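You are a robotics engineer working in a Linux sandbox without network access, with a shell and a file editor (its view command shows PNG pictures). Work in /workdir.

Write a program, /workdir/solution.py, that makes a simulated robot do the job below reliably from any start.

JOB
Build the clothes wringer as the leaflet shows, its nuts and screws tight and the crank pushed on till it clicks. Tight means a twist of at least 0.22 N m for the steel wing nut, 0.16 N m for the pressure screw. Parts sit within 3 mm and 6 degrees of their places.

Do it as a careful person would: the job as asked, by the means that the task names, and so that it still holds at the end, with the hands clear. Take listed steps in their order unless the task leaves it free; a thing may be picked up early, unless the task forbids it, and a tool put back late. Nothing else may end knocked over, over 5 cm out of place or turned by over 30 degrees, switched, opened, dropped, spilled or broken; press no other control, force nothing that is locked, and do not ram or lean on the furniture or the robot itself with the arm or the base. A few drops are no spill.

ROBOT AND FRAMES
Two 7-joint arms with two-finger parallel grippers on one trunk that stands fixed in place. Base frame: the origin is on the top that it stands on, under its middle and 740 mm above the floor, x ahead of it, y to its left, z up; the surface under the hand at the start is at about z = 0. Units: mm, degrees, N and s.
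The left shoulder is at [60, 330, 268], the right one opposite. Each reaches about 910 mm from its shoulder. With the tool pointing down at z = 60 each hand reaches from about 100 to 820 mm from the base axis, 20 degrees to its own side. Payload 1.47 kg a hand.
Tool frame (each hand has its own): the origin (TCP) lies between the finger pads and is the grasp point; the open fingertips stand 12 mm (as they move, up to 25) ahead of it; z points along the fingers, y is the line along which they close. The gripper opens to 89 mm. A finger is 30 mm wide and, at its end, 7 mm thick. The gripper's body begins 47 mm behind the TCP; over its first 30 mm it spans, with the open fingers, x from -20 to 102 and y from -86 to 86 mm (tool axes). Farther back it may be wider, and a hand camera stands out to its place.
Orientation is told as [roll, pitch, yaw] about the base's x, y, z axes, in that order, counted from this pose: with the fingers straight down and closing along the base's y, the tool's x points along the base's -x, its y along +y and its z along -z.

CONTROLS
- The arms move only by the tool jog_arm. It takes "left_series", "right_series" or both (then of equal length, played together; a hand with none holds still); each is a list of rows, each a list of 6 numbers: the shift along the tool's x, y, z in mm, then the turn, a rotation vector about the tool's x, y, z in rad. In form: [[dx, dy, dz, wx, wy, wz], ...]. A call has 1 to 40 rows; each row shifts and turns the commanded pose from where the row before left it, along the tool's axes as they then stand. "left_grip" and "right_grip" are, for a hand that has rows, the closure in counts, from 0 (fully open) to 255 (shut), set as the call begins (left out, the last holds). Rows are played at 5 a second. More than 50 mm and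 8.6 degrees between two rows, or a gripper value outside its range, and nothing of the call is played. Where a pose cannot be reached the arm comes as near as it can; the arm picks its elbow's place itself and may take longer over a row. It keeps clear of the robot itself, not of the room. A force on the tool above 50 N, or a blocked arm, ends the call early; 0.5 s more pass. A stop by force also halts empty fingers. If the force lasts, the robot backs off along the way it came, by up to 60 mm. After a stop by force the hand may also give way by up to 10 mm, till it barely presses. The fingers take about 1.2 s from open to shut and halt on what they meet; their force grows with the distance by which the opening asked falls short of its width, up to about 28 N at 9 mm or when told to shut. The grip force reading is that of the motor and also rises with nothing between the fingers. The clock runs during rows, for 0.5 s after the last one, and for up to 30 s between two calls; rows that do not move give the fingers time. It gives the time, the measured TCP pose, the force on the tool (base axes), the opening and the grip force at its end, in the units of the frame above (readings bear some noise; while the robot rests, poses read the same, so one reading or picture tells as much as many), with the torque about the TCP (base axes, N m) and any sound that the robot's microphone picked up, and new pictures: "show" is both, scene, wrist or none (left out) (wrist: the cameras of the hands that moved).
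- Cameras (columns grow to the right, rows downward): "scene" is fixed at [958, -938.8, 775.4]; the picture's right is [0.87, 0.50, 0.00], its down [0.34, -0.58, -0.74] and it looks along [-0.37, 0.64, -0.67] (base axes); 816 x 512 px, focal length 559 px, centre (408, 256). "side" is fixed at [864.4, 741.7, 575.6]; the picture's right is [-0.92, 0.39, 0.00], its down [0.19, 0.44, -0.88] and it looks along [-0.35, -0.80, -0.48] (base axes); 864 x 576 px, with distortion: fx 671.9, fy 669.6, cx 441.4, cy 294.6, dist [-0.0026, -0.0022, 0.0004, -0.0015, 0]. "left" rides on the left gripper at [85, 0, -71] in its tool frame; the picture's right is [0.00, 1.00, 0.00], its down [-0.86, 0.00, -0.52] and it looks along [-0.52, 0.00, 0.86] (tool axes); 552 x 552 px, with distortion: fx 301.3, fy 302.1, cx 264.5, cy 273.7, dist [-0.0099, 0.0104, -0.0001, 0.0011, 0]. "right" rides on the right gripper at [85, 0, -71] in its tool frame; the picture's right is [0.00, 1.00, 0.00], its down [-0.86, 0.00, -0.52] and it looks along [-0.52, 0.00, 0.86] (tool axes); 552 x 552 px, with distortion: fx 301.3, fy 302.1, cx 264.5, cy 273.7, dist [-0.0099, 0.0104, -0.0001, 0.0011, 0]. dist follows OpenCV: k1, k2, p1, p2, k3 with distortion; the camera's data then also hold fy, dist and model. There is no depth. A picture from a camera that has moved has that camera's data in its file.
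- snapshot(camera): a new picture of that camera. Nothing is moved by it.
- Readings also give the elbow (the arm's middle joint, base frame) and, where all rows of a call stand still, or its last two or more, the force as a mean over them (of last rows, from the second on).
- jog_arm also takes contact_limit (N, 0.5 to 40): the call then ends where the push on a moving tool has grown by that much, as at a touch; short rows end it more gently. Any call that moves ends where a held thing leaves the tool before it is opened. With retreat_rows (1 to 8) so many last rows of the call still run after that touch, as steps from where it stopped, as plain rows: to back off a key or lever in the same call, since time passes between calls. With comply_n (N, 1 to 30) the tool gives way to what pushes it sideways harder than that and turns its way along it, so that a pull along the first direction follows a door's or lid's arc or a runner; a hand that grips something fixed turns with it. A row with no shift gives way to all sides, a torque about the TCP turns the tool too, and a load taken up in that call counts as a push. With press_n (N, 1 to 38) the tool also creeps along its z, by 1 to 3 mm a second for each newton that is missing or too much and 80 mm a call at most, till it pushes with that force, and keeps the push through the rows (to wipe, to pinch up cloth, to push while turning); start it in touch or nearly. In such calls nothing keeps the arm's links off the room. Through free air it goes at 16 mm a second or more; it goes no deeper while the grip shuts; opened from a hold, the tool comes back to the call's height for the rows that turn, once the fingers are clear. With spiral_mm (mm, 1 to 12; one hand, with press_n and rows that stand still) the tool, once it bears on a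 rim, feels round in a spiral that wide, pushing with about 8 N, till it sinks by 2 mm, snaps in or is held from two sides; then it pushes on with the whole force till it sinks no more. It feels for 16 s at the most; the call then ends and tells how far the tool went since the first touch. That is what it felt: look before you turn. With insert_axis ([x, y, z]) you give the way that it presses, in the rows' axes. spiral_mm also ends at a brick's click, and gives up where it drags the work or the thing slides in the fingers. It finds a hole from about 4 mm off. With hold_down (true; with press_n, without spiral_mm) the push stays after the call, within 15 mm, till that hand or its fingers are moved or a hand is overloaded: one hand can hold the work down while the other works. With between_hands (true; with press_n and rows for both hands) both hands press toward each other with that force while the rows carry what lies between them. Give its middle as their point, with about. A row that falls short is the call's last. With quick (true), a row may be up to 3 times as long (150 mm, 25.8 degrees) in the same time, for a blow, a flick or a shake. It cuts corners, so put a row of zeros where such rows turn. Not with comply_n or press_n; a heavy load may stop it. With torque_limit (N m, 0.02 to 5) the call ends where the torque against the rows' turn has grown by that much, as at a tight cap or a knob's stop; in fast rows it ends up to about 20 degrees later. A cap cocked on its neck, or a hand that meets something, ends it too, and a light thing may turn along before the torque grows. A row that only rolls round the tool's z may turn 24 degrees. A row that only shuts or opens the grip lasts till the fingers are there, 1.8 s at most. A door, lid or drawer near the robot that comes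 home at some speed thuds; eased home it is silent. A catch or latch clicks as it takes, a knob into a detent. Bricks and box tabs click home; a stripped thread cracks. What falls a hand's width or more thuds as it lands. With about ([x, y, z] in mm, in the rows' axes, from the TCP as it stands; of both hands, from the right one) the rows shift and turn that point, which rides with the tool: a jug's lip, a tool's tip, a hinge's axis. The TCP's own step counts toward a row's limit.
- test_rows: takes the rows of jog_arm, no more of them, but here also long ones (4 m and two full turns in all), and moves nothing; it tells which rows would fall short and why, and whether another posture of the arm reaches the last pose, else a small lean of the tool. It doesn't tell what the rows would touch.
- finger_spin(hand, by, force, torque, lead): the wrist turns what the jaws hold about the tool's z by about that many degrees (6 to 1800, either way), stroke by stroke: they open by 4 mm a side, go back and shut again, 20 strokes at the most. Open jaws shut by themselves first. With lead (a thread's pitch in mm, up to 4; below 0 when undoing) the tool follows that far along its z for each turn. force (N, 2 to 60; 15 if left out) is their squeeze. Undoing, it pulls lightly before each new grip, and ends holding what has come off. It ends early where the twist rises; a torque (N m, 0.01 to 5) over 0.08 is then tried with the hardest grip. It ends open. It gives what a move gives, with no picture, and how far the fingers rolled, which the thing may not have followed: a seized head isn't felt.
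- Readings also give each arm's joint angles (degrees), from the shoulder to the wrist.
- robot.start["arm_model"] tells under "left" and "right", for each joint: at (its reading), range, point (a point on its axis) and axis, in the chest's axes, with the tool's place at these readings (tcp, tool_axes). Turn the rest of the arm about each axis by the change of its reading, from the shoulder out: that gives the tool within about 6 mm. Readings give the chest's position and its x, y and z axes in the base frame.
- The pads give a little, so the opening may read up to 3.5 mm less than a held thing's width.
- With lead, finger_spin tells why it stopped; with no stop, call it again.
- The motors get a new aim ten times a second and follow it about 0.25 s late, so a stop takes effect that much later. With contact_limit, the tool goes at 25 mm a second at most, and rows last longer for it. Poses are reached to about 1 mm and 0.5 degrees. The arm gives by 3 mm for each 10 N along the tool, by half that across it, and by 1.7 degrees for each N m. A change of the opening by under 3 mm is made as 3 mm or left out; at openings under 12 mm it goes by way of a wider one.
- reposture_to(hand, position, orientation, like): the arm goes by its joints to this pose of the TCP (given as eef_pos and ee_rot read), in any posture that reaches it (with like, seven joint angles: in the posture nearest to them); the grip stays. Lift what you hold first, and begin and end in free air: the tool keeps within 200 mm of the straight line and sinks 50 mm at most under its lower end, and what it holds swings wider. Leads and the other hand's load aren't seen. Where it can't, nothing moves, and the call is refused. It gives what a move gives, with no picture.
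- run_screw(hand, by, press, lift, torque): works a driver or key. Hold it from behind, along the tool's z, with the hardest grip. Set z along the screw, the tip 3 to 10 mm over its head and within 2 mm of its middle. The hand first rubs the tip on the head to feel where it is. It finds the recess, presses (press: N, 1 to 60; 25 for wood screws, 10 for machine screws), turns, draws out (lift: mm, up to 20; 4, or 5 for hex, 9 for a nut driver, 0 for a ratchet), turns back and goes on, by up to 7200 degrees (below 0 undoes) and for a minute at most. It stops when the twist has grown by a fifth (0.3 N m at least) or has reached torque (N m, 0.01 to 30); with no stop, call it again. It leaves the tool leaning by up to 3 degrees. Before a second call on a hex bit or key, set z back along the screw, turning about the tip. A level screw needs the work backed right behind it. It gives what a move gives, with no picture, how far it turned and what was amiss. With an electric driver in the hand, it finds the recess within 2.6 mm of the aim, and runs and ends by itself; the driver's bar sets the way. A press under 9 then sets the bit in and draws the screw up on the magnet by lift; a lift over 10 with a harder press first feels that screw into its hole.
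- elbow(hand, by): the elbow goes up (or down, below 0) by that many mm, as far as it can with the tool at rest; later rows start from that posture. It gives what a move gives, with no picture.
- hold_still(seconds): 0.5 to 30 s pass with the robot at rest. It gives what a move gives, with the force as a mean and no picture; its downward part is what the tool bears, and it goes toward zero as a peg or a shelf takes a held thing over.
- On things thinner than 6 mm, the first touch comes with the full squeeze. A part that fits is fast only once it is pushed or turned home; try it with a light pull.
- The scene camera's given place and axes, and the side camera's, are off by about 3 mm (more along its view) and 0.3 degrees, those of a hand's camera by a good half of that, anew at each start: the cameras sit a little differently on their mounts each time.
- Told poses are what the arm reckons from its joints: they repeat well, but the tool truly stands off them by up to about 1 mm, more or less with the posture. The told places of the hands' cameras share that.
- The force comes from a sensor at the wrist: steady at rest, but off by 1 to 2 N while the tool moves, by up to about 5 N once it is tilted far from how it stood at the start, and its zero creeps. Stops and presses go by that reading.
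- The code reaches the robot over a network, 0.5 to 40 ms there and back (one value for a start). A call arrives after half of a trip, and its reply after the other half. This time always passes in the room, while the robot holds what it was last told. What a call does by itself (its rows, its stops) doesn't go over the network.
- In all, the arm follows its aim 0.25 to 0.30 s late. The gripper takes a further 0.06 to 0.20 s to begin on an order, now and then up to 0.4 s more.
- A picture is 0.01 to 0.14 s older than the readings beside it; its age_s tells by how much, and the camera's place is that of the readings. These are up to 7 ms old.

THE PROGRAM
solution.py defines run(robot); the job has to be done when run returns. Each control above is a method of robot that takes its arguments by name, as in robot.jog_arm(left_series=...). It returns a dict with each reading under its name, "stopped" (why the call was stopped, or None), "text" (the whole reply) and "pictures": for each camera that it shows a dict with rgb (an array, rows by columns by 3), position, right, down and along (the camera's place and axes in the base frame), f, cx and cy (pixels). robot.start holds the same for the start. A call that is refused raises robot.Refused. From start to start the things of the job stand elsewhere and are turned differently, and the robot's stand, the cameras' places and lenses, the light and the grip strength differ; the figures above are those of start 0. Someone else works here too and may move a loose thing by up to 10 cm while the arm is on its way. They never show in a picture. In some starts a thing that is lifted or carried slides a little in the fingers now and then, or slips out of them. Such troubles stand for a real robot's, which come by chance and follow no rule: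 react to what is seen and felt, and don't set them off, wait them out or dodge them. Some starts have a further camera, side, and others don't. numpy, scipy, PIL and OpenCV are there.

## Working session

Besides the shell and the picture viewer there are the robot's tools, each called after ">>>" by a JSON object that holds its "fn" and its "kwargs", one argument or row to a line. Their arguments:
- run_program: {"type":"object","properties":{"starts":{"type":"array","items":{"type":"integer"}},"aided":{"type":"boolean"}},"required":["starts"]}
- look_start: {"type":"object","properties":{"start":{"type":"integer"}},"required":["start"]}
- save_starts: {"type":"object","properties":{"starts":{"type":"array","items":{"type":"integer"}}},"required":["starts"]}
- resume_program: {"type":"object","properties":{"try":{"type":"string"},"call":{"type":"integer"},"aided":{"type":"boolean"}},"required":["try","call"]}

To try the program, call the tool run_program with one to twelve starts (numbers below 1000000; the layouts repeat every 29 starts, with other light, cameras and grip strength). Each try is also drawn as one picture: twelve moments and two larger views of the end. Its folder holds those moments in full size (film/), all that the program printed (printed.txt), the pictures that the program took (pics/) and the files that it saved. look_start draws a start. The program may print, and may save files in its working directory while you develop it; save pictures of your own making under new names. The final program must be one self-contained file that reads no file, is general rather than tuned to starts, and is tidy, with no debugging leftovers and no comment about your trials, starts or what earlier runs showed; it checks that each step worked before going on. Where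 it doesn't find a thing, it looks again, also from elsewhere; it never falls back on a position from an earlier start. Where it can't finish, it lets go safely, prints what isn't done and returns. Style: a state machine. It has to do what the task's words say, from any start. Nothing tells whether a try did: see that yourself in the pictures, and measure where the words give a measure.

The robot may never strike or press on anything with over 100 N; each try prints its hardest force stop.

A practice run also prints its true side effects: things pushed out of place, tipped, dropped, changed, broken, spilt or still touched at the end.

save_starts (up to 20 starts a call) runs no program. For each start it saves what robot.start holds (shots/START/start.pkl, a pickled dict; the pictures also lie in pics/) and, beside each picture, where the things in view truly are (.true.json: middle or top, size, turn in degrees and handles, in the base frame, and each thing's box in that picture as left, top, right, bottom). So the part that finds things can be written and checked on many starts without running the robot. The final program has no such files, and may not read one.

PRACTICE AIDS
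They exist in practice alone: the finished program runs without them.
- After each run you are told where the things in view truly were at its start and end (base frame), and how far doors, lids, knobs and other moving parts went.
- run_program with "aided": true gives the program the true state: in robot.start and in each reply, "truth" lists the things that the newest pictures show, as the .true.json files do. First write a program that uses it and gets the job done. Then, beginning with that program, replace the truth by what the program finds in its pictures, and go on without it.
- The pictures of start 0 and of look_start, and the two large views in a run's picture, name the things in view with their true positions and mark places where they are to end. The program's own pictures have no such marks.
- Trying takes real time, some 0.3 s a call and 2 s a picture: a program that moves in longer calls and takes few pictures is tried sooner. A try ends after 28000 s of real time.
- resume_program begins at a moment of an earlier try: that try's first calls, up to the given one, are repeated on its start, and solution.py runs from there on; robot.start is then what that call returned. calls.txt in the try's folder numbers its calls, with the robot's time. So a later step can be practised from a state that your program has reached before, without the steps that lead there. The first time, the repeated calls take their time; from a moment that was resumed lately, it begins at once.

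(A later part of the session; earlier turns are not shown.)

```bash
cd /workdir/dev; cat p60_plan.py p65_way.py
```

```text
# ---------------------------------------------------------------- how parts are taken and where they go

@dataclass
class Grip:
    """The tool's pose in a part's axes, the part's width there, and how reluctantly the grip is chosen."""
    pose: np.ndarray
    width: float
    cost: float


def grips(closing, width, places, pitches=(0,), rolls=(0,)):
    """Grips closing along the part's x or y, for each (offset, fingertip height, cost), pitch and roll."""
    aside, found = np.cross(Z, closing), []
    for (offset, height, cost), pitch, roll, sign in itertools.product(places, pitches, rolls, SIDES):
        for side, way in itertools.product(SIDES if offset else (1,), SIDES if pitch else (1,)):
            fingers = rot(closing, way * pitch) @ -Z
            axes = np.array([np.cross(sign * closing, fingers), sign * closing, fingers]).T
            tip = aside * side * offset + Z * (height + 15.5 * np.sin(np.radians(pitch)))
            tool = pose(rotation=rot(aside, roll)) @ pose(tip - fingers * fingertip(width), axes)
            hidden = offset and inverse(tool)[0, 3] < 0
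            found.append(Grip(tool, width, cost + pitch / 12 + 0.6 * hidden))
    return found


def crank_grips():
    """The crank is held by its arm, aslant, so that it can be turned from lying to hanging."""
    return [Grip(pose((0, along, 0)) @ grip.pose, grip.width, along / 30)
            for along, pitch in ((32, 30), (34, 38), (36, 45), (38, 52))
            for grip in grips(X, 10, [(0, -7, 0)], (pitch,)) if grip.pose[1, 2] > 0]


@dataclass
class Kind:
    """A sort of thing: how many there are, how it lies and looks, and how it can be held."""
    count: int
    rest: float
    period: float
    usual: float
    doubt: np.ndarray
    grips: list


ROLLER_GRIPS = grips(Y, 40, [(22, -9, 0), (30, -9, 0.5), (0, -9, 0)], (0, 14))
KINDS = {
    'frame': Kind(1, 0, 180, 0.46, spread(12, 5, 0.7, 0.2, 0.2, 1.5), []),
    'beam': Kind(1, 22, 180, 1.0, spread(5, 3, 2, 2, 0.7, 1), grips(Y, 54, [(20, -5, 0), (0, -5, 0.3)], (0, 10))),
    'board': Kind(2, 20, 180, 0.88, spread(6, 4, 3, 7, 2, 1.5),
                  grips(Y, 45.6, [(20, -4.5, 0), (0, -4.5, 0.3)], rolls=(17, -17))
                  + grips(Y, 44, [(0, -3, 1), (25, -3, 1.5), (45, -3, 2.5)])),
    'bar': Kind(1, 20, 180, 0.77, spread(5, 3, 2, 2, 0.7, 1), grips(Y, 32, [(20, -6, 0), (0, -6, 0.3), (0, -3, 1.5)], (0, 10))),
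    'crank roller': Kind(1, 24, 360, 0.63, spread(6, 3, 1.5, 0.01, 0.7, 1), ROLLER_GRIPS),
    'plain roller': Kind(1, 24, 180, 0.78, spread(6, 3, 1.5, 0.01, 0.7, 1), ROLLER_GRIPS),
    'pan': Kind(1, 14, 180, 0.55, spread(6, 3, 1.5, 1, 0.7, 1), grips(Y, 50, [(22, -1, 0), (22, 3, 1)], (0, 10))),
    'crank': Kind(1, 14.7, 360, 0.6, spread(3, 3, 1, 1, 1, 2), crank_grips()),
    'saddle': Kind(2, 18, 180, 0.41, spread(2.5, 2.5, 1, 1.5, 1.5, 5),
                   grips(X, 33, [(15, -8, 0), (0, -8, 0.5)], (0, 12)) + grips(X, 8, [(0, 3, 2)]) + grips(Y, 8, [(0, 3, 2)])),
    'bearing': Kind(2, 14, 180, 0.42, spread(2.5, 2.5, 1, 1.5, 1.5, 5), grips(X, 33, [(15, 1, 0), (0, 1, 1)], (0, 12))),
    'screw': Kind(2, 4, 180, 0.42, spread(3, 3, 1, 1, 1, 6), grips(Y, 7.4, [(0, 36, 0)])),
    'nut': Kind(2, 4, 180, 0.43, spread(2, 2, 1, 1, 1, 7), grips(Y, 3.5, [(0, 12.5, 0)])),
    'spring': Kind(2, 4, 1, 0.63, spread(2, 2, 1, 1, 1, 0.01),
                   grips(X, 17.5, [(0, 17.5, 0)]) + grips(Y, 17.5, [(0, 17.5, 0)])),
}


@dataclass
class Step:
    """A leaflet step for one part or, if it is not lasting, a step that only lays the part down.

    goals: the poses, in the frame's axes, at which the hand may leave the part.
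    rims: how far out from there, along the way in, the part passes edges on which it can catch.
    play: by how much it may be off along x and y and still pass them.
    lands: how near to its goal it has to come before it bears on something.
    fall: from how high it may be let slide home where the hand can't follow it.
    twist, pitch: the torque that makes it tight, and how far it sinks with a turn.
    """
    name: str
    kind: str
    goals: list
    rims: tuple
    play: tuple
    lands: float = 2.5
    fall: float = 0.0
    twist: float = 0.0
    pitch: float = 0.0
    lasting: bool = True

    @property
    def long(self):
        return bool(np.ptp(SHAPES[self.kind].corners) > 150)

    @property
    def aslant(self):
        return self.lasting and self.kind in ('board', 'crank')

    def axes(self, goal):
        """Turns the part's axes so that z points back along the way in; a tipped board comes in half as slanted."""
        if self.aslant and self.kind == 'crank':
            return pose(rotation=rot(Y, 90))
        return pose(rotation=rot(unit(np.cross(Z, goal[2, :3])), tilt_of(goal) / (2 if self.aslant else 1)))

    def before(self, goal, height):
        """A goal drawn back along the way in."""
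        return goal @ pose(self.axes(goal)[:3, 2] * height)

    def standoff(self, tool):
        """From where the hand comes to a pose at the frame, and to where it leaves."""
        return tool @ pose((0, 0, -55)) if self.aslant else shifted(tool, Z * 25)


def turned(x, y, z, by):
    return [flat(x, y, z, yaw) for yaw in range(0, 360, by)]


def tipped_board(side):
    """A board goes onto its pins tipped outward over the brackets' ends, to make room for the hand."""
    return [pose((0, side * 52.2, 72 + 15.8 * np.tan(np.radians(tip))), rot(X, -side * tip)) @ goal
            for tip in (18, 20) for goal in turned(0, 0, 6, 180)]


def laying_down(step, place):
    return Step(step.name, step.kind, [place], (22,), (2, 2), lands=6, lasting=False)


ENDS = (('right', -1), ('left', 1))
STEPS = [
    Step('drip pan', 'pan', turned(0, 0, 22, 180), (172, 4), (2, 2)),
    *[Step(f'{name} bearing', 'bearing', turned(end * POST, 0, 66, 180), (128, 124.5), (0.8, 0.8), fall=80)
      for name, end in ENDS],
    Step('plain roller', 'plain roller', turned(0, 0, 70, 180), (134, 26, 11), (1.5, 1.2)),
    Step('crank roller', 'crank roller', turned(0, 0, 110, 360), (94, 88, 80, 74), (1.5, 0.8)),
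    *[Step(f'{name} saddle', 'saddle', turned(end * POST, 0, 136.3, 180), (61.7, 57.7), (0.8, 0.6), fall=52)
      for name, end in ENDS],
    *[Step(f'{name} spring', 'spring', turned(end * POST, 0, 136.3, 30), (47.7,), (3, 3), fall=36)
      for name, end in ENDS],
    Step('pressure bar', 'bar', turned(0, 0, 166.3, 180), (23.7,), (1, 0.6)),
    Step('top beam', 'beam', turned(0, 0, 192, 180), (24,), (0.7, 0.7)),
    *[Step(f'{name} wing nut', 'nut', turned(end * POST, -end * 20, 200, 30), (8,), (1, 1),
           lands=10, twist=0.22, pitch=1.0) for name, end in ENDS],
    *[Step(f'{name} pressure screw', 'screw', turned(end * 58, 0, 175, 30), (25, 8), (1, 1),
           lands=13, twist=0.16, pitch=1.25) for name, end in ENDS],
    *[Step(f'{name} feed board', 'board', tipped_board(side), (8,), (1, 1)) for name, side in (('near', 1), ('far', -1))],
    Step('crank', 'crank', [pose((171, 0, 110), rot(X, swing - 90)) for swing in (0, 8, 16, 24, 32)], (10.6,), (0.8, 0.8),
         lands=7),
]


@dataclass(eq=False)
class Thing:
    """Something that has been seen. Once it is built in, `seat` is its pose in the frame's axes."""
    kind: str
    pose: np.ndarray
    seat: np.ndarray = None

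    @property
    def shape(self):
        return SHAPES[self.kind]


@dataclass
class Plan:
    """Which arm takes a part by which grip, opened how wide, to which goal, and how far above it lets go."""
    arm: object
    grip: Grip
    opening: float
    goal: np.ndarray
    release: float


def clearance(shape, where, others):
    """The least gap between a shape and the others, negative where they overlap; at most 8 mm."""
    least = 8.0
    for other, there in others:
        for a, b, into in ((shape, other, inverse(there) @ where), (other, shape, inverse(where) @ there)):
            points = apply(into, a.skin)
            points = points[np.all((points > b.low - least) & (points < b.high + least), 1)]
            if len(points):
                least = min(least, float(b.depth(points).min()))
    return least


class Bench:
    """What is known of the table: the frame, the parts and the room around them."""

    def __init__(self):
        self.frame, self.things, self.trays = np.eye(4), [], {}

    def set_frame(self, frame):
        self.frame = frame
        for thing in self.things:
            if thing.seat is not None:
                thing.pose = frame @ thing.seat

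    def loose(self, kind=None):
        return [thing for thing in self.things if thing.seat is None and kind in (None, thing.kind)]

    def missing(self):
        kinds = [thing.kind for thing in self.things] + ['frame']
        return [kind for kind, sort in KINDS.items() if kinds.count(kind) < sort.count]

    def built(self, but=None):
        return [(thing.shape, thing.pose) for thing in self.things if thing.seat is not None and thing is not but]

    def wringer(self, but=None):
        return [(FRAME, self.frame)] + self.built(but)

    def solids(self, but=None):
        return [(FRAME, self.frame)] + [(thing.shape, thing.pose) for thing in self.things if thing is not but]

    def hidden(self, thing, eye):
        """The share of a thing's edges that the wringer hides from an eye."""
        points = apply(thing.pose, thing.shape.seen(apply(inverse(thing.pose), eye))[0])
        return float(np.mean(np.any([shape.blocks(apply(inverse(where), eye), apply(inverse(where), points), 0.3)
                                     for shape, where in self.wringer(thing)], 0)))

    def add_tray(self, view, side, centre):
        """Fits a tray to the blue in a picture: a large one on either side, the small one ahead."""
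        axis, shape = np.arange(-230.0, 231), LARGE_TRAY if side else SMALL_TRAY
        ground = np.dstack([*np.meshgrid(centre[0] + axis, centre[1] + axis), np.full((461, 461), 14.0)])
        blue, brush = (sample(view.paint('blue'), view.project(ground)) > 0.5).astype(np.uint8), np.ones((3, 3))
        blue = cv2.morphologyEx(cv2.morphologyEx(blue, cv2.MORPH_CLOSE, brush), cv2.MORPH_OPEN, brush)
        for outline in cv2.findContours(blue, cv2.RETR_EXTERNAL, cv2.CHAIN_APPROX_SIMPLE)[0]:
            middle, size, yaw = cv2.minAreaRect(outline)
            if np.allclose(sorted(size), sorted(2 * shape.high[:2]), atol=20):
                self.trays[side] = flat(*(np.add(centre, middle) - 230), 0, wrap(yaw, 90) + 180 * (side < 0))

    def leaflet(self, points):
        """The height of the room that is left to the leaflet on its stand, beside and behind the frame."""
        foot = min(self.frame[0, 3] - 110, 340)
        beside = (points[:, 1] > self.frame[1, 3] - 30) & (points[:, 0] > 90)
        return np.where(beside, np.clip((foot - points[:, 0]) * 1.8, 0, 275), 0)

    def ceiling(self, points):
        """The height above which points can be moved about freely."""
        x, y, _ = np.abs(apply(inverse(self.frame), points)).T
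        peak = max(where[2, 3] + shape.high[2] for shape, where in self.wringer()) + 20
        top = np.where((x < 160) & (y < 55), peak, np.where((x < 250) & (y < 100), 135, 75))
        return np.maximum(top, self.leaflet(points + (-20, 20, 0)) + 15)

    def room_for(self, tool, opening, but, margin):
        """Whether the hand at this pose keeps clear of the table, the room and all parts but one."""
        hand = hand_shape(int(round(opening)))
        skin = apply(tool, hand.skin)
        if np.any(skin[:, 2] < self.leaflet(skin) + 1.5) or skin[:, 1].max() > self.frame[1, 3] + 620:
            return False
        trays = [(LARGE_TRAY if side else SMALL_TRAY, where) for side, where in self.trays.items()]
        return clearance(hand, tool, self.solids(but) + trays) > margin

    def sightings(self, view, kinds, centre, half_span):
        """The likeliest poses of some kinds of thing in a picture, each with its likeness as a share of the usual."""
        found = []
        for kind in kinds:
            sort, shape = KINDS[kind], SHAPES[kind]
            for score, guess in sweep(view, shape, pose((0, 0, sort.rest)), centre, half_span, sort.period, 6):
                if score > 0.1:
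                    where, likely = track(view, shape, guess, sort.doubt, self.wringer())
                    found.append((likely / sort.usual, Thing(kind, where)))
        return found

    def review(self, view):
        """Forgets the loose parts that a picture no longer shows where they were."""
        for thing in self.loose():
            others, sort = self.solids(thing), KINDS[thing.kind]
            if np.mean(view.shows(apply(thing.pose, thing.shape.corners))) > 0.9:
                if track(view, thing.shape, thing.pose, sort.doubt, others)[1] < 0.5 * sort.usual:
                    self.things.remove(thing)

    def take_in(self, sightings, least):
        """Adds the sightings that are still missing and overlap nothing known: clear ones and plain kinds first."""
        for likely, thing in sorted(sightings, key=lambda item: (item[0] < 0.75, list(KINDS).index(item[1].kind), -item[0])):
            if thing.kind in self.missing() and likely > least and not self.occupied(thing):
                self.things.append(thing)

    def occupied(self, thing):
        def within(a, here, b, there):
            points = apply(inverse(there) @ here, a.skin)
            inside = np.all((points[:, :2] > b.low[:2]) & (points[:, :2] < b.high[:2]), 1)
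            return np.mean(inside & (b.depth(points) < 5))
        return any(max(within(thing.shape, thing.pose, *other), within(*other, thing.shape, thing.pose)) > 0.15
                   for other in self.solids(thing))


def strain(arm, tool):
    """How awkward a pose is for an arm: far out, across the table, or with the wrist near its stop."""
    wound = arm.chain.winding(tool)
    across = max(0.0, -np.sign(arm.chain.shoulder[1]) * tool[1, 3])
    return (max(0.0, arm.chain.stretch(tool) - 0.8) * 12) ** 2 + across / 200 + (abs(wound - 180) / 160) ** 4


def parting_opening(grip):
    return max(grip.width + 6, 13.0)


def pick_opening(bench, arm, thing, grip):
    """The widest useful opening with which the hand gets at a part by this grip, or None."""
    tool = thing.pose @ grip.pose
    way = [tool] + [shifted(tool @ pose((0, 0, -30)), Z * lift) for lift in (0, 40, 80)]
    if tool[2, 2] > -0.55 or any(arm.chain.solve(at) is None for at in (way[0], way[-1])):
        return None
    for spare in (14, 10, 6):
        opening = float(np.clip(grip.width + spare, 13, 88))
        if all(bench.room_for(at, opening, thing, 1.2) for at in way):
            return opening
    return None


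def release_height(bench, arm, thing, grip, goal, step):
    """The least height above a goal at which the hand can let go of the part, or None."""
    def tool(height):
        return bench.frame @ step.before(goal, height) @ grip.pose

    def free(at, opening=parting_opening(grip)):
        return bench.room_for(at, opening, thing, 1.2)

    outside = step.standoff(tool(step.rims[0] + 4))
    if outside[2, 2] > -0.55 or any(arm.chain.solve(at) is None for at in (outside, tool(0))):
        return None
    if step.twist and not 290 < arm.chain.winding(outside) < 335:
        return None
    for lift in np.arange(0, step.fall + 1, 1.0 if step.fall < 40 else 3.0):
        if free(tool(lift)):
            opening = grip.width if step.aslant else parting_opening(grip)
            clear = all(free(tool(height), opening) for height in np.arange(step.rims[0] + 6, lift, -15))
            return float(lift) if clear and free(outside) and free(shifted(outside, Z * 40)) else None
    return None


def make_plan(bench, arms, things, step):
    """The easiest way to take one of the parts straight to its place: the part and the plan, or None."""
    options = [(grip.cost + strain(arm, thing.pose @ grip.pose) + strain(arm, bench.frame @ goal @ grip.pose)
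                + tilt_of(inverse(step.goals[0]) @ goal) / 6, thing, arm, grip, goal)
               for thing in things for arm in arms for grip in KINDS[thing.kind].grips for goal in step.goals]
    best, lowest, openings = None, np.inf, {}
    for cost, thing, arm, grip, goal in sorted(options, key=lambda option: option[0]):
        if cost >= lowest:
            break
        key = thing, arm, id(grip)
        if key not in openings:
            openings[key] = pick_opening(bench, arm, thing, grip)
        release = openings[key] and release_height(bench, arm, thing, grip, goal, step)
        if release is not None:
            cost += release / 25 + (grip.width + 14 - openings[key]) / 6
            if cost < lowest:
                best, lowest = (thing, Plan(arm, grip, openings[key], goal, release)), cost
    return best


def resting_places(bench, kind):
    """Where a part can be laid down to be taken anew: on a tray's ribs, between them, or on the table."""
    trays, low = [tray for side, tray in sorted(bench.trays.items()) if side], SHAPES[kind].low[2]
    if kind == 'board':
        return [tray @ flat(0, 100, 20, yaw) for tray in trays for yaw in (0, 180)]
    if np.ptp(SHAPES[kind].corners) > 150:
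        return [flat(*(bench.frame[:2, 3] - (150, 200)), -low, yaw) for yaw in (90, 270)]
    return [tray @ flat(x, y, TRAY_FLOOR - low, yaw) for tray in trays for y in (38, -40) for x in (0, 45, -45)
            for yaw in (90, 180)]


def make_detour(bench, arms, things, step):
    """A step that lays one of the parts down where it can be taken to its place, with the part and the plan."""
    for thing in things:
        for place in resting_places(bench, thing.kind):
            if clearance(thing.shape, place, bench.solids(thing)) > 5:
                detour = laying_down(step, inverse(bench.frame) @ place)
                found, now, thing.pose = make_plan(bench, arms, [thing], detour), thing.pose, place
                helps = found and make_plan(bench, arms, [thing], step)
                thing.pose = now
                if helps:
                    return detour, *found
    return None
# ---------------------------------------------------------------- putting a part in by feel

class Hunt:
    """Narrows down where an opening lies from the places at which a part has caught on its rim."""

    def __init__(self, step):
        self.play, self.ends = np.array(step.play), SIDES if step.long else (0,)
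        self.guesses = np.random.default_rng(0).normal(size=(900, 3)) * (1.2, 1.0, 0.8 * step.long)
        self.weights, self.tries = np.ones(len(self.guesses)), 0

    def passes(self, offsets, end):
        x, y, swing = np.moveaxis(self.guesses[:, None] - offsets, -1, 0)
        return 1 / (1 + ((x / self.play[0]) ** 2 + ((y + end * swing) / self.play[1]) ** 2) ** 3)

    def caught(self, offset, lever, slope):
        """Takes in a touch at this offset, felt `lever` mm along the part; a bevel pushes toward the opening."""
        for end in self.ends:
            passing = self.passes(offset[None], end)[:, 0]
            self.weights *= 0.3 + passing if end * lever < -70 else 1.05 - passing
        x, y, swing = (self.guesses - offset).T
        self.weights *= 1 + 0.7 * np.tanh(2.5 * unit(np.c_[x, y + swing * np.clip(lever / POST, -1, 1)]) @ slope)
        self.tries += 1

    def best(self):
        tries = self.guesses[:300]
        return tries[np.argmax(self.weights @ np.prod([self.passes(tries, end) for end in self.ends], 0))]


class Way:
    """The line along which a held part goes to its goal.

    An offset from the line is two shifts and a swing, the latter in mm at the posts. The part is to keep
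    to the `wanted` offset; as the joints lag a little, another one has to be `asked` for.
    """

    GIVE = np.array([0.15, 0.15, 3.5])
    NOISE = np.array([0.7, 0.7, 0.06])

    def __init__(self, arm, step, frame, goal):
        self.arm, self.step = arm, step
        self.line, self.hold = frame @ goal @ step.axes(goal), arm.load[1] @ step.axes(goal)
        self.wanted, self.asked, self.spin = np.zeros(3), np.zeros(3), 0.0
        self.free, self.hunt = arm.wrench, Hunt(step)
        self.feel()

    def tool(self, height):
        x, y, swing = self.asked
        return self.line @ flat(x, y, height, np.degrees(swing / POST) - self.spin) @ inverse(self.hold)

    def part(self, tool):
        return inverse(self.line) @ tool @ self.hold

    @property
    def told(self):
        return self.part(self.arm.aim)[2, 3]

    def feel(self):
        """Takes the part's height and offset, and the load on it, from the latest readings."""
        where = self.part(self.arm.pose)
        self.height = where[2, 3]
        self.offset = np.r_[where[:2, 3], np.radians(yaw_of(where)) * POST * self.step.long]
        self.force, self.torque = (self.arm.wrench - self.free).reshape(2, 3) @ self.line[:3, :3]
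        self.aside = np.r_[self.force[:2], self.torque[2] * self.step.long]

    def trim(self):
        """Gives way to guides that push the part aside, and makes up for the lag."""
        give = self.GIVE * np.sign(self.aside) * np.maximum(np.abs(self.aside) - self.NOISE, 0)
        self.wanted = self.wanted + give
        self.asked = self.asked + np.clip(self.wanted - self.offset + give, -1.5, 1.5)

    def play(self, poses, opening=None, rest=2, **limit):
        """Tells whether the limit was met."""
        stopped = self.arm.play(poses, opening, rest, **limit)
        if stopped and 'asked' not in stopped:
            raise Setback(stopped)
        self.feel()
        return bool(stopped)

    def go(self, *heights, **limit):
        return self.play([self.tool(height) for height in heights], **limit)

    def line_up(self, height):
        for above in (2.4, 1.2, 0):
            self.go(height + above)
            self.trim()

    def stretch(self, floor):
        """The next heights on the way down, close together about a rim, and the force that is to stop them."""
        def slow(height):
            return any(-3.5 < height - rim < 5 for rim in (*self.step.rims, 0))

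        heights = [self.told]
        while heights[-1] > floor and slow(heights[-1]) == slow(heights[0]):
            heights.append(max(floor, heights[-1] - (1.0 if slow(heights[-1] - 3.5) or slow(heights[0]) else 4.5)))
        return heights[1:], 3 if slow(heights[0]) else 6

    def descend(self, floor):
        """Goes down till the part bears on something or has come to the floor; tells whether it bears."""
        for _ in range(40):
            if self.told < floor + 0.1:
                return False
            heights, limit = self.stretch(floor)
            if self.go(*heights, contact_limit=limit):
                self.go(self.height - 1.2)
            if self.force[2] > np.clip(0.8 * np.linalg.norm(self.aside * (1, 1, 1000 / POST)), 1.8, 6):
                return True
            self.trim()
        raise Setback('the part sticks on its way in')

    def step_aside(self):
        """Lifts the part off what it has caught on, and chooses the next place to try."""
        lever = inverse(self.hold)[0, 3] - 1000 * self.torque[1] / max(self.force[2], 1)
        self.hunt.caught(self.offset, lever, self.force[:2] / max(self.force[2], 3))
        self.go(self.height + 2, self.height + 4.5)
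        best = self.hunt.best()
        self.wanted, self.asked = best, self.asked + best - self.wanted

    def turn(self, by, height, pace, opening=None, **options):
        """Goes to a height and turns the part clockwise about its axis; tells whether a limit was met."""
        poses, count = [self.arm.aim] * (opening is not None) + [self.tool(height)], int(np.ceil(abs(by) / pace))
        for _ in range(count):
            self.spin += by / count
            poses.append(self.tool(height))
        stopped = self.play(poses, opening, **options)
        self.spin -= wrap(yaw_of(self.part(self.arm.aim)) + self.spin)
        return stopped
```

```bash
cd /workdir/dev; cat p10_geom.py p50_arm.py; cat tail.py x2.py build.py
```

```text
import functools
import itertools
from dataclasses import dataclass

import cv2
import numpy as np
from scipy import fft
from scipy.spatial.transform import Rotation

X, Y, Z = np.eye(3)
DOWN = np.diag([-1.0, 1.0, -1.0])


# ---------------------------------------------------------------- poses

def rot(axis, degrees):
    return Rotation.from_rotvec(np.radians(degrees) * np.asarray(axis, float)).as_matrix()


def pose(position=(0, 0, 0), rotation=None):
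    result = np.eye(4)
    result[:3, 3] = position
    if rotation is not None:
        result[:3, :3] = rotation
    return result


def flat(x, y, z, yaw):
    return pose((x, y, z), rot(Z, yaw))


def inverse(t):
    return pose(-t[:3, :3].T @ t[:3, 3], t[:3, :3].T)


def apply(t, points):
    return np.asarray(points, float) @ t[:3, :3].T + t[:3, 3]


def shifted(t, offset):
    return pose(t[:3, 3] + offset, t[:3, :3])


def twist(step):
    """The pose for a small shift (mm) and turn (rad)."""
    return pose(step[:3], Rotation.from_rotvec(step[3:]).as_matrix())


def untwist(t):
    return np.r_[t[:3, 3], Rotation.from_matrix(t[:3, :3]).as_rotvec()]


def yaw_of(t):
    return float(np.degrees(np.arctan2(t[1, 0], t[0, 0])))


def tilt_of(t):
    return float(np.degrees(np.arccos(np.clip(t[2, 2], -1, 1))))


def wrap(degrees, period=360.0):
    return (degrees + period / 2) % period - period / 2


def gap(a, b):
    """Distance (mm) and angle (degrees) between two poses."""
    step = untwist(inverse(a) @ b)
    return float(np.linalg.norm(step[:3])), float(np.degrees(np.linalg.norm(step[3:])))


def unit(v):
    v = np.asarray(v, float)
    return v / np.maximum(np.linalg.norm(v, axis=-1, keepdims=True), 1e-9)
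# ---------------------------------------------------------------- the arms

class Setback(Exception):
    """A step did not work out as it should."""


def upright(position, yaw, pitch=0.0):
    """A tool pose with the fingers down, pitched so that the camera looks more steeply."""
    return pose(position, rot(Z, yaw) @ rot(Y, pitch) @ DOWN)


def lean_and_yaw(tool):
    """Splits a tool's orientation into its lean from straight down (rotation vector) and its yaw."""
    axis = np.cross(-Z, tool[:3, 2])
    lean = unit(axis) * np.arctan2(np.linalg.norm(axis), -tool[2, 2])
    return lean, yaw_of(Rotation.from_rotvec(-lean).as_matrix() @ tool[:3, :3] @ DOWN)


def paced(poses, pace, turn):
    """Takes poses from a finely drawn path at most `pace` mm and `turn` degrees apart, easing in and out."""
    steps = np.array([untwist(inverse(a) @ b) for a, b in zip(poses, poses[1:])])
    effort = np.maximum(np.linalg.norm(steps[:, :3], axis=1) / pace,
                        np.degrees(np.linalg.norm(steps[:, 3:], axis=1)) / turn)
    marks = np.r_[0, np.cumsum(effort + 1e-9)]
    ramp = max(1.0, pace / 10)
    for count in itertools.count(1):
        speeds = np.minimum(1, np.minimum(np.arange(1, count + 1), np.arange(count, 0, -1)) / ramp)
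        if speeds.sum() >= marks[-1] - 1e-6:
            break
    places = np.interp(np.cumsum(speeds) / speeds.sum() * marks[-1], marks, np.arange(len(marks)))
    indices = np.minimum(places.astype(int), len(steps) - 1)
    return [poses[i] @ twist(steps[i] * (place - i)) for i, place in zip(indices, places)]


def nearest(path, tool):
    """The pose on a path that lies nearest to the given one."""
    fine = [a @ twist(untwist(inverse(a) @ b) * share)
            for a, b in zip(path, path[1:]) for share in np.linspace(0, 1, 17)]
    return min(fine, key=lambda near: np.hypot(*gap(near, tool)))


class Chain:
    """An arm's joints, to tell beforehand whether and how it reaches a pose with its elbow up."""

    def __init__(self, model, chest):
        self.at, self.limits = np.array(model['at']), np.array(model['range'])
        self.axes, self.points = unit(model['axis']) @ chest[:3, :3].T, apply(chest, model['point'])
        self.tool = chest @ pose(model['tcp'], np.array(model['tool_axes']).T)
        self.shoulder = self.points[0]

    def forward(self, angles):
        """The tool's pose, and each joint's axis and point."""
        turns = Rotation.from_rotvec(self.axes * np.radians(angles - self.at)[:, None]).as_matrix()
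        moved, axes, points = np.eye(4), [], []
        for turn, axis, point in zip(turns, self.axes, self.points):
            axes.append(moved[:3, :3] @ axis)
            points.append(apply(moved, point))
            moved = moved @ pose(point - turn @ point, turn)
        return moved @ self.tool, np.array(axes), np.array(points)

    def bearing(self, tool):
        """The direction of the wrist from the shoulder."""
        wrist = apply(tool, (0, 0, -247)) - self.shoulder
        return float(np.degrees(np.arctan2(wrist[1], wrist[0])))

    def winding(self, tool):
        """How far the wrist is turned from its stop, from 0 to 360."""
        return (lean_and_yaw(tool)[1] - self.bearing(tool)) % 360

    def wound_yaw(self, tool):
        """The tool's yaw, counted so that going evenly between two values never crosses the wrist's stop."""
        return self.bearing(tool) + self.winding(tool)

    def stretch(self, tool):
        """How much of its length the arm needs."""
        wrist = apply(tool, (0, 0, -247)) - self.shoulder
        return float(np.hypot(np.hypot(*wrist[:2]) + 76 * tool[2, 2], wrist[2]) / 649)

    def solve(self, tool):
        """The joint angles for a pose, or None if it is out of reach or near a joint's stop."""
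        if self.stretch(tool) > 0.965 or not 15 < self.winding(tool) < 345:
            return None
        angles = np.array([0.0, 15, 0, 85, 0, 70, 0])
        now, axes, _ = self.forward(angles)
        angles[0] = axes[0, 2] * (self.bearing(tool) - self.bearing(now))
        angles[6] = axes[6, 2] * (self.winding(tool) - self.winding(now))
        free = [0, 1, 3, 4, 5, 6]
        for _ in range(25):
            now, axes, points = self.forward(angles)
            miss = np.r_[(tool - now)[:3, 3] / 300, Rotation.from_matrix(tool[:3, :3] @ now[:3, :3].T).as_rotvec()]
            if np.linalg.norm(miss) < 3e-3:
                within = np.all((angles > self.limits[:, 0] + 12) & (angles < self.limits[:, 1] - 12))
                return angles if within and angles[5] > 12 and abs(angles[4]) < 100 else None
            rates = np.c_[np.cross(axes, now[:3, 3] - points) / 300, axes][free].T
            step = np.degrees(np.linalg.solve(rates.T @ rates + 1e-4 * np.eye(6), rates.T @ miss))
            angles[free] += step * min(1.0, 25 / np.abs(step).max())
        return None


class Arm:
    """One arm with its gripper and camera.

    aim: the pose that it was last told.
    mount: how its camera is off from its given place.
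    shift: what makes its readings agree with those of the other arm.
    load: the shape that it holds, and that shape's pose in the tool's axes.
    """

    def __init__(self, robot, side, readings):
        self.robot, self.side, self.readings = robot, side, readings
        chest = pose(readings['chest position'], np.array(readings['chest axes']).T)
        self.chain = Chain(readings['arm_model'][side], chest)
        self.mount, self.shift, self.load = np.eye(4), np.eye(4), None
        self.aim, self.told_opening = self.pose, self.opening

    def read(self, name):
        return np.array(self.readings[f'{self.side}_{name}'], float)

    @property
    def pose(self):
        turn = Rotation.from_euler('xyz', self.read('ee_rot'), degrees=True).as_matrix()
        return self.shift @ pose(self.read('eef_pos'), turn @ DOWN)

    @property
    def opening(self):
        return float(self.read('grip_width'))

    @property
    def wrench(self):
        """Force and torque on the tool, in the base's axes."""
        averaged = f'{self.side}_mean force' in self.readings
        return np.r_[self.read('mean force' if averaged else 'ft_force'), self.read('wrist_torque')]

    def holds(self, width):
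        return max(width - 4, width / 2) < self.opening < width + 2.5

    def rebase(self, shift):
        self.shift, self.aim = shift @ self.shift, shift @ self.aim

    def call(self, control, **arguments):
        reply = getattr(self.robot, control)(**arguments)
        for key in [key for key in self.readings if key.endswith('mean force')]:
            del self.readings[key]
        self.readings.update(reply)
        return reply

    def play(self, poses, opening=None, rest=0, **options):
        """Goes through the poses and stays for `rest` rows; tells why it was stopped, if it was."""
        poses = list(poses) + [poses[-1] if len(poses) else self.aim] * rest
        if opening is not None:
            options[f'{self.side}_grip'], self.told_opening = closure(opening), opening
        for first in range(0, len(poses), 40):
            path = [self.aim] + poses[first:first + 40]
            rows = [np.round(untwist(inverse(a) @ b), 6).tolist() for a, b in zip(path, path[1:])]
            stopped = self.call('jog_arm', **{f'{self.side}_series': rows}, **options)['stopped']
            if stopped and "on the row's line" not in stopped:
                self.aim = self.pose
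            else:
                self.aim = nearest(path, self.pose) if stopped else path[-1]
            if stopped:
                return stopped
        return None

    def way_to(self, goal, pace=30.0, turn=7.0, start=None):
        start = self.aim if start is None else start
        way = untwist(inverse(start) @ goal)
        return paced([start @ twist(way * share) for share in np.linspace(0, 1, 9)], pace, turn)

    def line(self, goal, pace=30.0, turn=7.0, **options):
        return self.play(self.way_to(goal, pace, turn), **options)

    def move(self, goal, pace=30.0, **options):
        """Goes straight through free air."""
        stopped = self.line(goal, pace, **options)
        if stopped:
            raise Setback(f'the {self.side} arm was stopped: {stopped}')

    def grip(self, opening):
        """Opens or shuts the fingers on the spot and waits for them."""
        self.play([], opening, rest=2)

    def travel(self, goal, ceiling, opening=None):
        """Goes to a pose over everything in the way; ceiling(points) is the height that the points must keep."""
        start, body = self.aim, hand_shape(int(min(89, max(self.told_opening, self.opening, opening or 0)))).skin[::3]
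        if self.load:
            body = np.vstack([body, apply(self.load[1], self.load[0].skin)])
        ends = [np.r_[end[:3, 3], lean_and_yaw(end)[0], self.chain.wound_yaw(end)] for end in (start, goal)]
        ways = np.linspace(*ends, 40)
        path = [pose(way[:3], Rotation.from_rotvec(way[3:6]).as_matrix() @ rot(Z, way[6]) @ DOWN) for way in ways]
        needs = np.array([way[2] + np.max(ceiling(spots) - spots[:, 2])
                          for way, spots in zip(ways, (apply(tool, body) for tool in path))])
        stride = max(np.linalg.norm(ways[1, :2] - ways[0, :2]), 2 * abs(ways[1, 6] - ways[0, 6]), 0.5)
        apart = np.maximum(np.abs(np.arange(40)[:, None] - np.arange(40)) - 1, 0) * stride
        heights = np.maximum(ways[:, 2], np.max(needs - 1.5 * apart, 1))
        path = [start] + [shifted(tool, Z * (height - tool[2, 3])) for tool, height in zip(path, heights)] + [goal]
        stopped = self.play(paced(path, 36.0 if self.load else 48.0, 8.2), opening, rest=1)
        if not stopped and np.any(np.greater(gap(self.pose, goal), (2.5, 0.7))):
            self.play([], rest=2)
            self.aim = self.pose
            stopped = self.line(goal, rest=2)
        if stopped or np.any(np.greater(gap(self.pose, goal), (5, 2))):
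            self.aim = self.pose
            raise Setback(f'the {self.side} arm did not arrive: {stopped or "it fell short"}')
        self.raise_elbow()

    def raise_elbow(self):
        """Keeps the elbow from drifting aside, where it would meet the wall or the leaflet."""
        angles = self.chain.solve(self.aim)
        sag = 0 if angles is None else self.chain.forward(angles)[2][3, 2] - self.read('elbow')[2]
        if sag > 15:
            self.call('elbow', hand=self.side, by=float(sag))

    def unwind(self, goal):
        """Goes by its joints to a pose in free air, with the elbow up and the wrist unwound."""
        told = inverse(self.shift) @ goal
        orientation = Rotation.from_matrix(told[:3, :3] @ DOWN).as_euler('xyz', degrees=True)
        stopped = self.call('reposture_to', hand=self.side, position=told[:3, 3].tolist(),
                            orientation=orientation.tolist(), like=self.chain.solve(goal).tolist())['stopped']
        self.aim = self.pose if stopped else goal

    def look(self):
        picture = self.robot.snapshot(camera=self.side)['pictures'][self.side]
        return View(picture, self.opening, self.mount, self.shift)


# ======== dev hooks
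import pickle, os, glob, time, traceback
np.set_printoptions(precision=2, suppress=True, linewidth=170)
DEV = dict(calls=0, shots=[], n=0, last=None)
class _Robot:
    def __init__(s, r): s._r = r; s.start = r.start; s.Refused = r.Refused
    def __getattr__(s, k):
        f = getattr(s._r, k)
        def g(**a):
            DEV['calls'] += 1
            rep = f(**a)
            if k != 'snapshot':
                extra = [l for l in rep['text'].split('\n') if not l.startswith(('t:', 'left_', 'right_', 'chest', 'left joints', 'right joints')) and l.strip()]
                if k == 'elbow': print('   elbow', a, '->', rep[a['hand'] + '_elbow'])
                if extra or (rep['stopped'] and 'asked' not in rep['stopped']): print('   #%d' % DEV['calls'], k, (rep['stopped'] or '').replace("the force on the tool changed by as much as was asked; the commanded pose now lies on the row's line, as far along as the tool got", 'CONTACT'), [e[:200] for e in extra if rep['stopped'] is None or rep['stopped'] not in e])
                DEV['t'] = rep['t']; DEV['rep'] = rep
                if rep['t'] > globals().get('T_MAX', 1e9): raise SystemError('dev time cap')
            if rep.get('truth'): DEV['truth'] = rep['truth']; DEV['truth_no'] = DEV['calls']
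            return rep
        return g
_look = Arm.look
def _lk(s):
    pic = s.robot.snapshot(camera=s.side)['pictures'][s.side]
    v = View(pic, s.opening, s.mount, s.shift); v.no = DEV['calls']; v.side = s.side
    pickle.dump(dict(pic=pic, opening=s.opening, mount=s.mount, shift=s.shift, side=s.side, state=DEV.get('state'), truth=DEV.get('truth') if DEV.get('truth_no') == v.no else None), open('v%04d.pkl' % v.no, 'wb'))
    return v
Arm.look = _lk
def _name(shape): return next((k for k, v in SHAPES.items() if v is shape), '?')
_refine = refine
def refine(views, shape, where, prior, doubt, others=(), **k):
    out = _refine(views, shape, where, prior, doubt, others, **k)
    if not DEV.get('quiet'):
        v = views[-1]
        DEV.setdefault('fits', []).append(dict(no=v.no, kind=_name(shape), where=out, prior=prior, doubt=doubt, others=[(_name(a), b) for a, b in others], state=DEV.get('state')))
        print('    fit v%d %s d' % (v.no, _name(shape)), untwist(inverse(prior) @ out) * [1, 1, 1, 57.3, 57.3, 57.3], 'like %.2f' % (likeness(v, shape, out, others) or -1))
    return out
def _quiet(f):
    def g(*a, **k):
        q = DEV.get('quiet'); DEV['quiet'] = True
        try: return f(*a, **k)
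        finally: DEV['quiet'] = q
    return g
Bench.sightings = _quiet(Bench.sightings); Bench.review = _quiet(Bench.review)
_travel = Arm.travel
def _tr(s, goal, *a, **k):
    _travel(s, goal, *a, **k); DEV.setdefault('elbow', []).append((DEV['calls'], s.side, s.read('elbow'))); DEV.setdefault('lag', []).append((DEV['calls'], s.side, untwist(inverse(goal) @ s.pose) * [1, 1, 1, 57.3, 57.3, 57.3], bool(s.load)))
Arm.travel = _tr
_play = Way.play
def _wp(s, poses, opening=None, rest=2, **limit):
    out = _play(s, poses, opening, rest, **limit)
    print('     %s t%.0f h %.1f/%.1f' % ('STOP' if out else '    ', DEV.get('t', 0), s.height, s.told), 'off', s.offset.round(1), 'want', s.wanted.round(1), 'F', s.force.round(1), 'T', s.torque, ('spin %.0f w %.1f' % (s.spin, s.arm.opening)) if s.spin else '')
    return out
Way.play = _wp
_NM = {'drip pan': 'pan', 'brass bearing': 'bearing', 'saddle block': 'saddle', 'coil spring': 'spring', 'pressure bar': 'bar', 'top beam': 'beam', 'steel wing nut': 'nut', 'pressure screw': 'screw', 'feed board': 'board', 'wringer frame': 'frame'}
def _truth(job):
    if DEV.get('truth') and job.thing:
        c = [t for t in DEV['truth'] if _NM.get(t['name'], t['name']) == job.thing.kind]
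        if c:
            t = min(c, key=lambda t: np.linalg.norm(np.array(t['centre']) - job.thing.pose[:3, 3]))
            f = [t for t in DEV['truth'] if t['name'] == 'wringer frame']
            print('    TRUTH', job.thing.kind, 'in frame', apply(inverse(job.bench.frame), t['centre']).round(1), 'yaw', t.get('yaw'), 'tilt', t.get('tilt'), 'minus mine', (t['centre'] - job.thing.pose[:3, 3]).round(1), 'frame err', f and (f[0]['centre'] - job.bench.frame[:3, 3])[:2].round(1), round(yaw_of(job.bench.frame), 1))
def _dump(job):
    def enc(v):
        if isinstance(v, (Plan, Way)): return (type(v).__name__, v.arm.side, {k: x for k, x in vars(v).items() if k != 'arm'})
        return v
    d = dict(job={k: enc(v) for k, v in vars(job).items() if k not in ('robot', 'arms', 'left', 'right', 'todo')}, todo=[s.name for s in job.todo],
             arms={a.side: dict(aim=a.aim, mount=a.mount, shift=a.shift, load=a.load and (_name(a.load[0]), a.load[1]), told_opening=a.told_opening) for a in job.arms},
             readings={k: v for k, v in job.left.readings.items() if k not in ('pictures', 'truth')}, calls=DEV['calls'])
    return d
class _U(pickle.Unpickler):
    def find_class(s, m, n): return globals()[n] if n in ('Bench', 'Thing', 'Grip', 'Plan', 'Step') else super().find_class(m, n)
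def _plain(o):
    if type(o).__name__ in ('Bench', 'Thing', 'Grip', 'Step', 'Hunt'):
        if id(o) not in _plain.m: _plain.m[id(o)] = {'__cls': type(o).__name__}; _plain.m[id(o)].update({k: _plain(v) for k, v in vars(o).items()})
        return _plain.m[id(o)]
    if isinstance(o, dict): return {k: _plain(v) for k, v in o.items()}
    if isinstance(o, (list, tuple)): return type(o)(_plain(v) for v in o)
    return o
def _unplain(o):
    if isinstance(o, dict) and '__cls' in o:
        if id(o) not in _unplain.m:
            x = object.__new__(globals()[o['__cls']]); _unplain.m[id(o)] = x
            vars(x).update({k: _unplain(v) for k, v in o.items() if k != '__cls'})
        return _unplain.m[id(o)]
    if isinstance(o, dict): return {k: _unplain(v) for k, v in o.items()}
    if isinstance(o, (list, tuple)): return type(o)(_unplain(v) for v in o)
    return o
def _wrap(name):
    f = getattr(Job, name)
    def g(s):
        DEV['state'] = (name, s.todo[0].name if s.todo else None)
        _plain.m = {}
        pickle.dump(dict(_plain(_dump(s)), state=name), open('s%04d.pkl' % DEV['calls'], 'wb'))
        pickle.dump(DEV.get('fits', []), open('fits.pkl', 'wb'))
        print('[%d t=%.0f r=%.0f] %s: %s' % (DEV['calls'], DEV.get('t', 0), time.time() - DEV['t0'], name, DEV['state'][1]),
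              (s.plan.arm.side, s.plan.grip.pose[:3, 3], round(s.plan.grip.cost, 1), s.plan.opening, s.plan.release, s.step.lasting, round(tilt_of(s.plan.goal))) if name == 'approach' else (s.arm.opening, s.arm.wrench) if name == 'carry' else '')
        if STOP and (name, DEV['state'][1]) == STOP: return None
        out = f(s)
        if name in ('check', 'approach'): _truth(s)
        return out
    g.__name__ = name
    setattr(Job, name, g)
for _n in STATES: _wrap(_n) if hasattr(Job, _n) else None
def run(robot):
    import contextlib
    with open('log.txt', 'w', buffering=1) as log, contextlib.redirect_stdout(log): _run(robot)
    print(open('log.txt').read().strip().split('\n')[-1])
def _run(robot):
    DEV['t0'] = time.time()
    r = _Robot(robot); first = None
    if RESUME:
        _unplain.m = {}; raw = pickle.load(open(RESUME, 'rb')); d = _unplain(raw)
        r.start = {**d['readings'], **robot.start}; DEV['calls'] = d['calls']
    job = Job(r)
    if RESUME:
        for k, v in d['job'].items():
            if isinstance(v, tuple) and v and isinstance(v[0], str) and v[0] in ('Plan', 'Way'):
                o = object.__new__(globals()[v[0]]); vars(o).update(v[2], arm=getattr(job, v[1])); v = o
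            setattr(job, k, v)
        job.todo = [s for s in STEPS if s.name in d['todo']]
        if job.step and job.step.lasting and job.todo and job.step.name == job.todo[0].name: job.step = job.todo[0]
        if job.way: job.way.step = job.step
        for a in job.arms:
            vars(a).update(d['arms'][a.side]); a.load = a.load and (SHAPES[a.load[0]], a.load[1])
        Job.wake = lambda s: getattr(s, FIRST or d['state'])
    try:
        if 'EXTRA' in globals(): EXTRA(job)
        job.run()
    except Exception:
        traceback.print_exc(file=__import__('sys').stdout)
    pickle.dump(DEV.get('fits', []), open('fits.pkl', 'wb'))
    pickle.dump(DEV.get('lag', []), open('lag.pkl', 'wb')); pickle.dump(DEV.get('elbow', []), open('elbow.pkl', 'wb'))
    print('END', DEV.get('state'), 'calls', DEV['calls'], 't', DEV.get('t'), 'real', round(time.time() - DEV['t0']))
import os
START = int(os.getcwd().split('start')[-1].split('_')[0]) if 'start' in os.getcwd() else 0
LOW = 'pan bearing roller saddle spring bar beam'
SUB = {0: LOW, 1: LOW, 7: LOW[4:], 5: 'bearing roller crank', 6: 'bearing roller crank', 26: 'bearing roller crank', 8: 'bearing roller crank',
       23: 'beam nut', 10: 'beam nut', 15: 'beam screw', 22: 'board', 14: 'board'}
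T_MAX = 560
def EXTRA(job):
    job.todo = [s for s in STEPS if s.kind.split()[-1] in SUB.get(START, SUB[0]).split()]
    if START in (26, 8):
        job.todo[-1].goals = [pose((171, 0, 110))]
        KINDS['crank'].grips = [Grip(pose((0, 38, 0)) @ g.pose, g.width, g.cost) for g in grips(X, 10, [(0, -7, 0)], (0, 10, 20))]
_choose = Job.choose
def _ch(s):
    if START in (22, 14) and not s.bench.built():
        s.bench.things += [Thing(t.kind, s.bench.frame @ t.goals[0], t.goals[0]) for t in STEPS if t.kind in ('crank roller', 'bar', 'beam')]
    return _choose(s)
Job.choose = _ch
_squeeze = Job.squeeze
def _sq(s, steps):
    out = _squeeze(s, steps)
    print('    squeeze', np.round(steps, 1), [(apply(inverse(s.site) @ a.pose, (-15.5, 0, fingertip(a.opening))).round(1), (a.wrench[:3] @ s.site[:3, :3]).round(1)) for a in s.arms])
    return out
Job.squeeze = _sq
_turn = Way.turn
def _tn(s, by, *a, **k):
    out = _turn(s, by, *a, **k)
    if by == -180:
        DEV['strokes'] = DEV.get('strokes', 0) + 1
        if DEV['strokes'] % 3 == 1:
            s.arm.look(); print('    TRUE', [(apply(inverse(s.line), t['centre']).round(1), t.get('yaw'), t.get('tilt')) for t in DEV.get('truth', []) if _NM.get(t['name']) == s.step.kind])
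    return out
Way.turn = _tn
import sys,glob,argparse
a=argparse.ArgumentParser(); a.add_argument('--resume'); a.add_argument('--stop'); a.add_argument('--first'); a.add_argument('--extra'); a.add_argument('--skip',type=int,default=0); a.add_argument('--final',action='store_true'); a=a.parse_args()
src='\n\n'.join(open(f).read().strip('\n')+'\n' for f in sorted(glob.glob('/workdir/dev/p[0-9][0-9]_*.py')))
if not a.final:
    res=None
    if a.resume: r,c=a.resume.split(':'); res=f'/workdir/runs/{r}/s{int(c):04d}.pkl'; open(res)
    src+=f"\nRESUME={res!r}; STOP={tuple(a.stop.split(':')) if a.stop else None!r}; FIRST={a.first!r}; SKIP={a.skip}\n"
    src+="STATES='wake find_frame survey choose search approach take carry insert try_beside thread tighten let_go press_crank check recover finish give_up inspect put_down'.split()\n"
    if a.extra: src+='\n'+open('/workdir/dev/'+a.extra).read()
    src+=open('/workdir/dev/tail.py').read()
compile(src,'solution.py','exec'); open('/workdir/solution.py','w').write(src); print(len(src.split('\n')),'lines')
```

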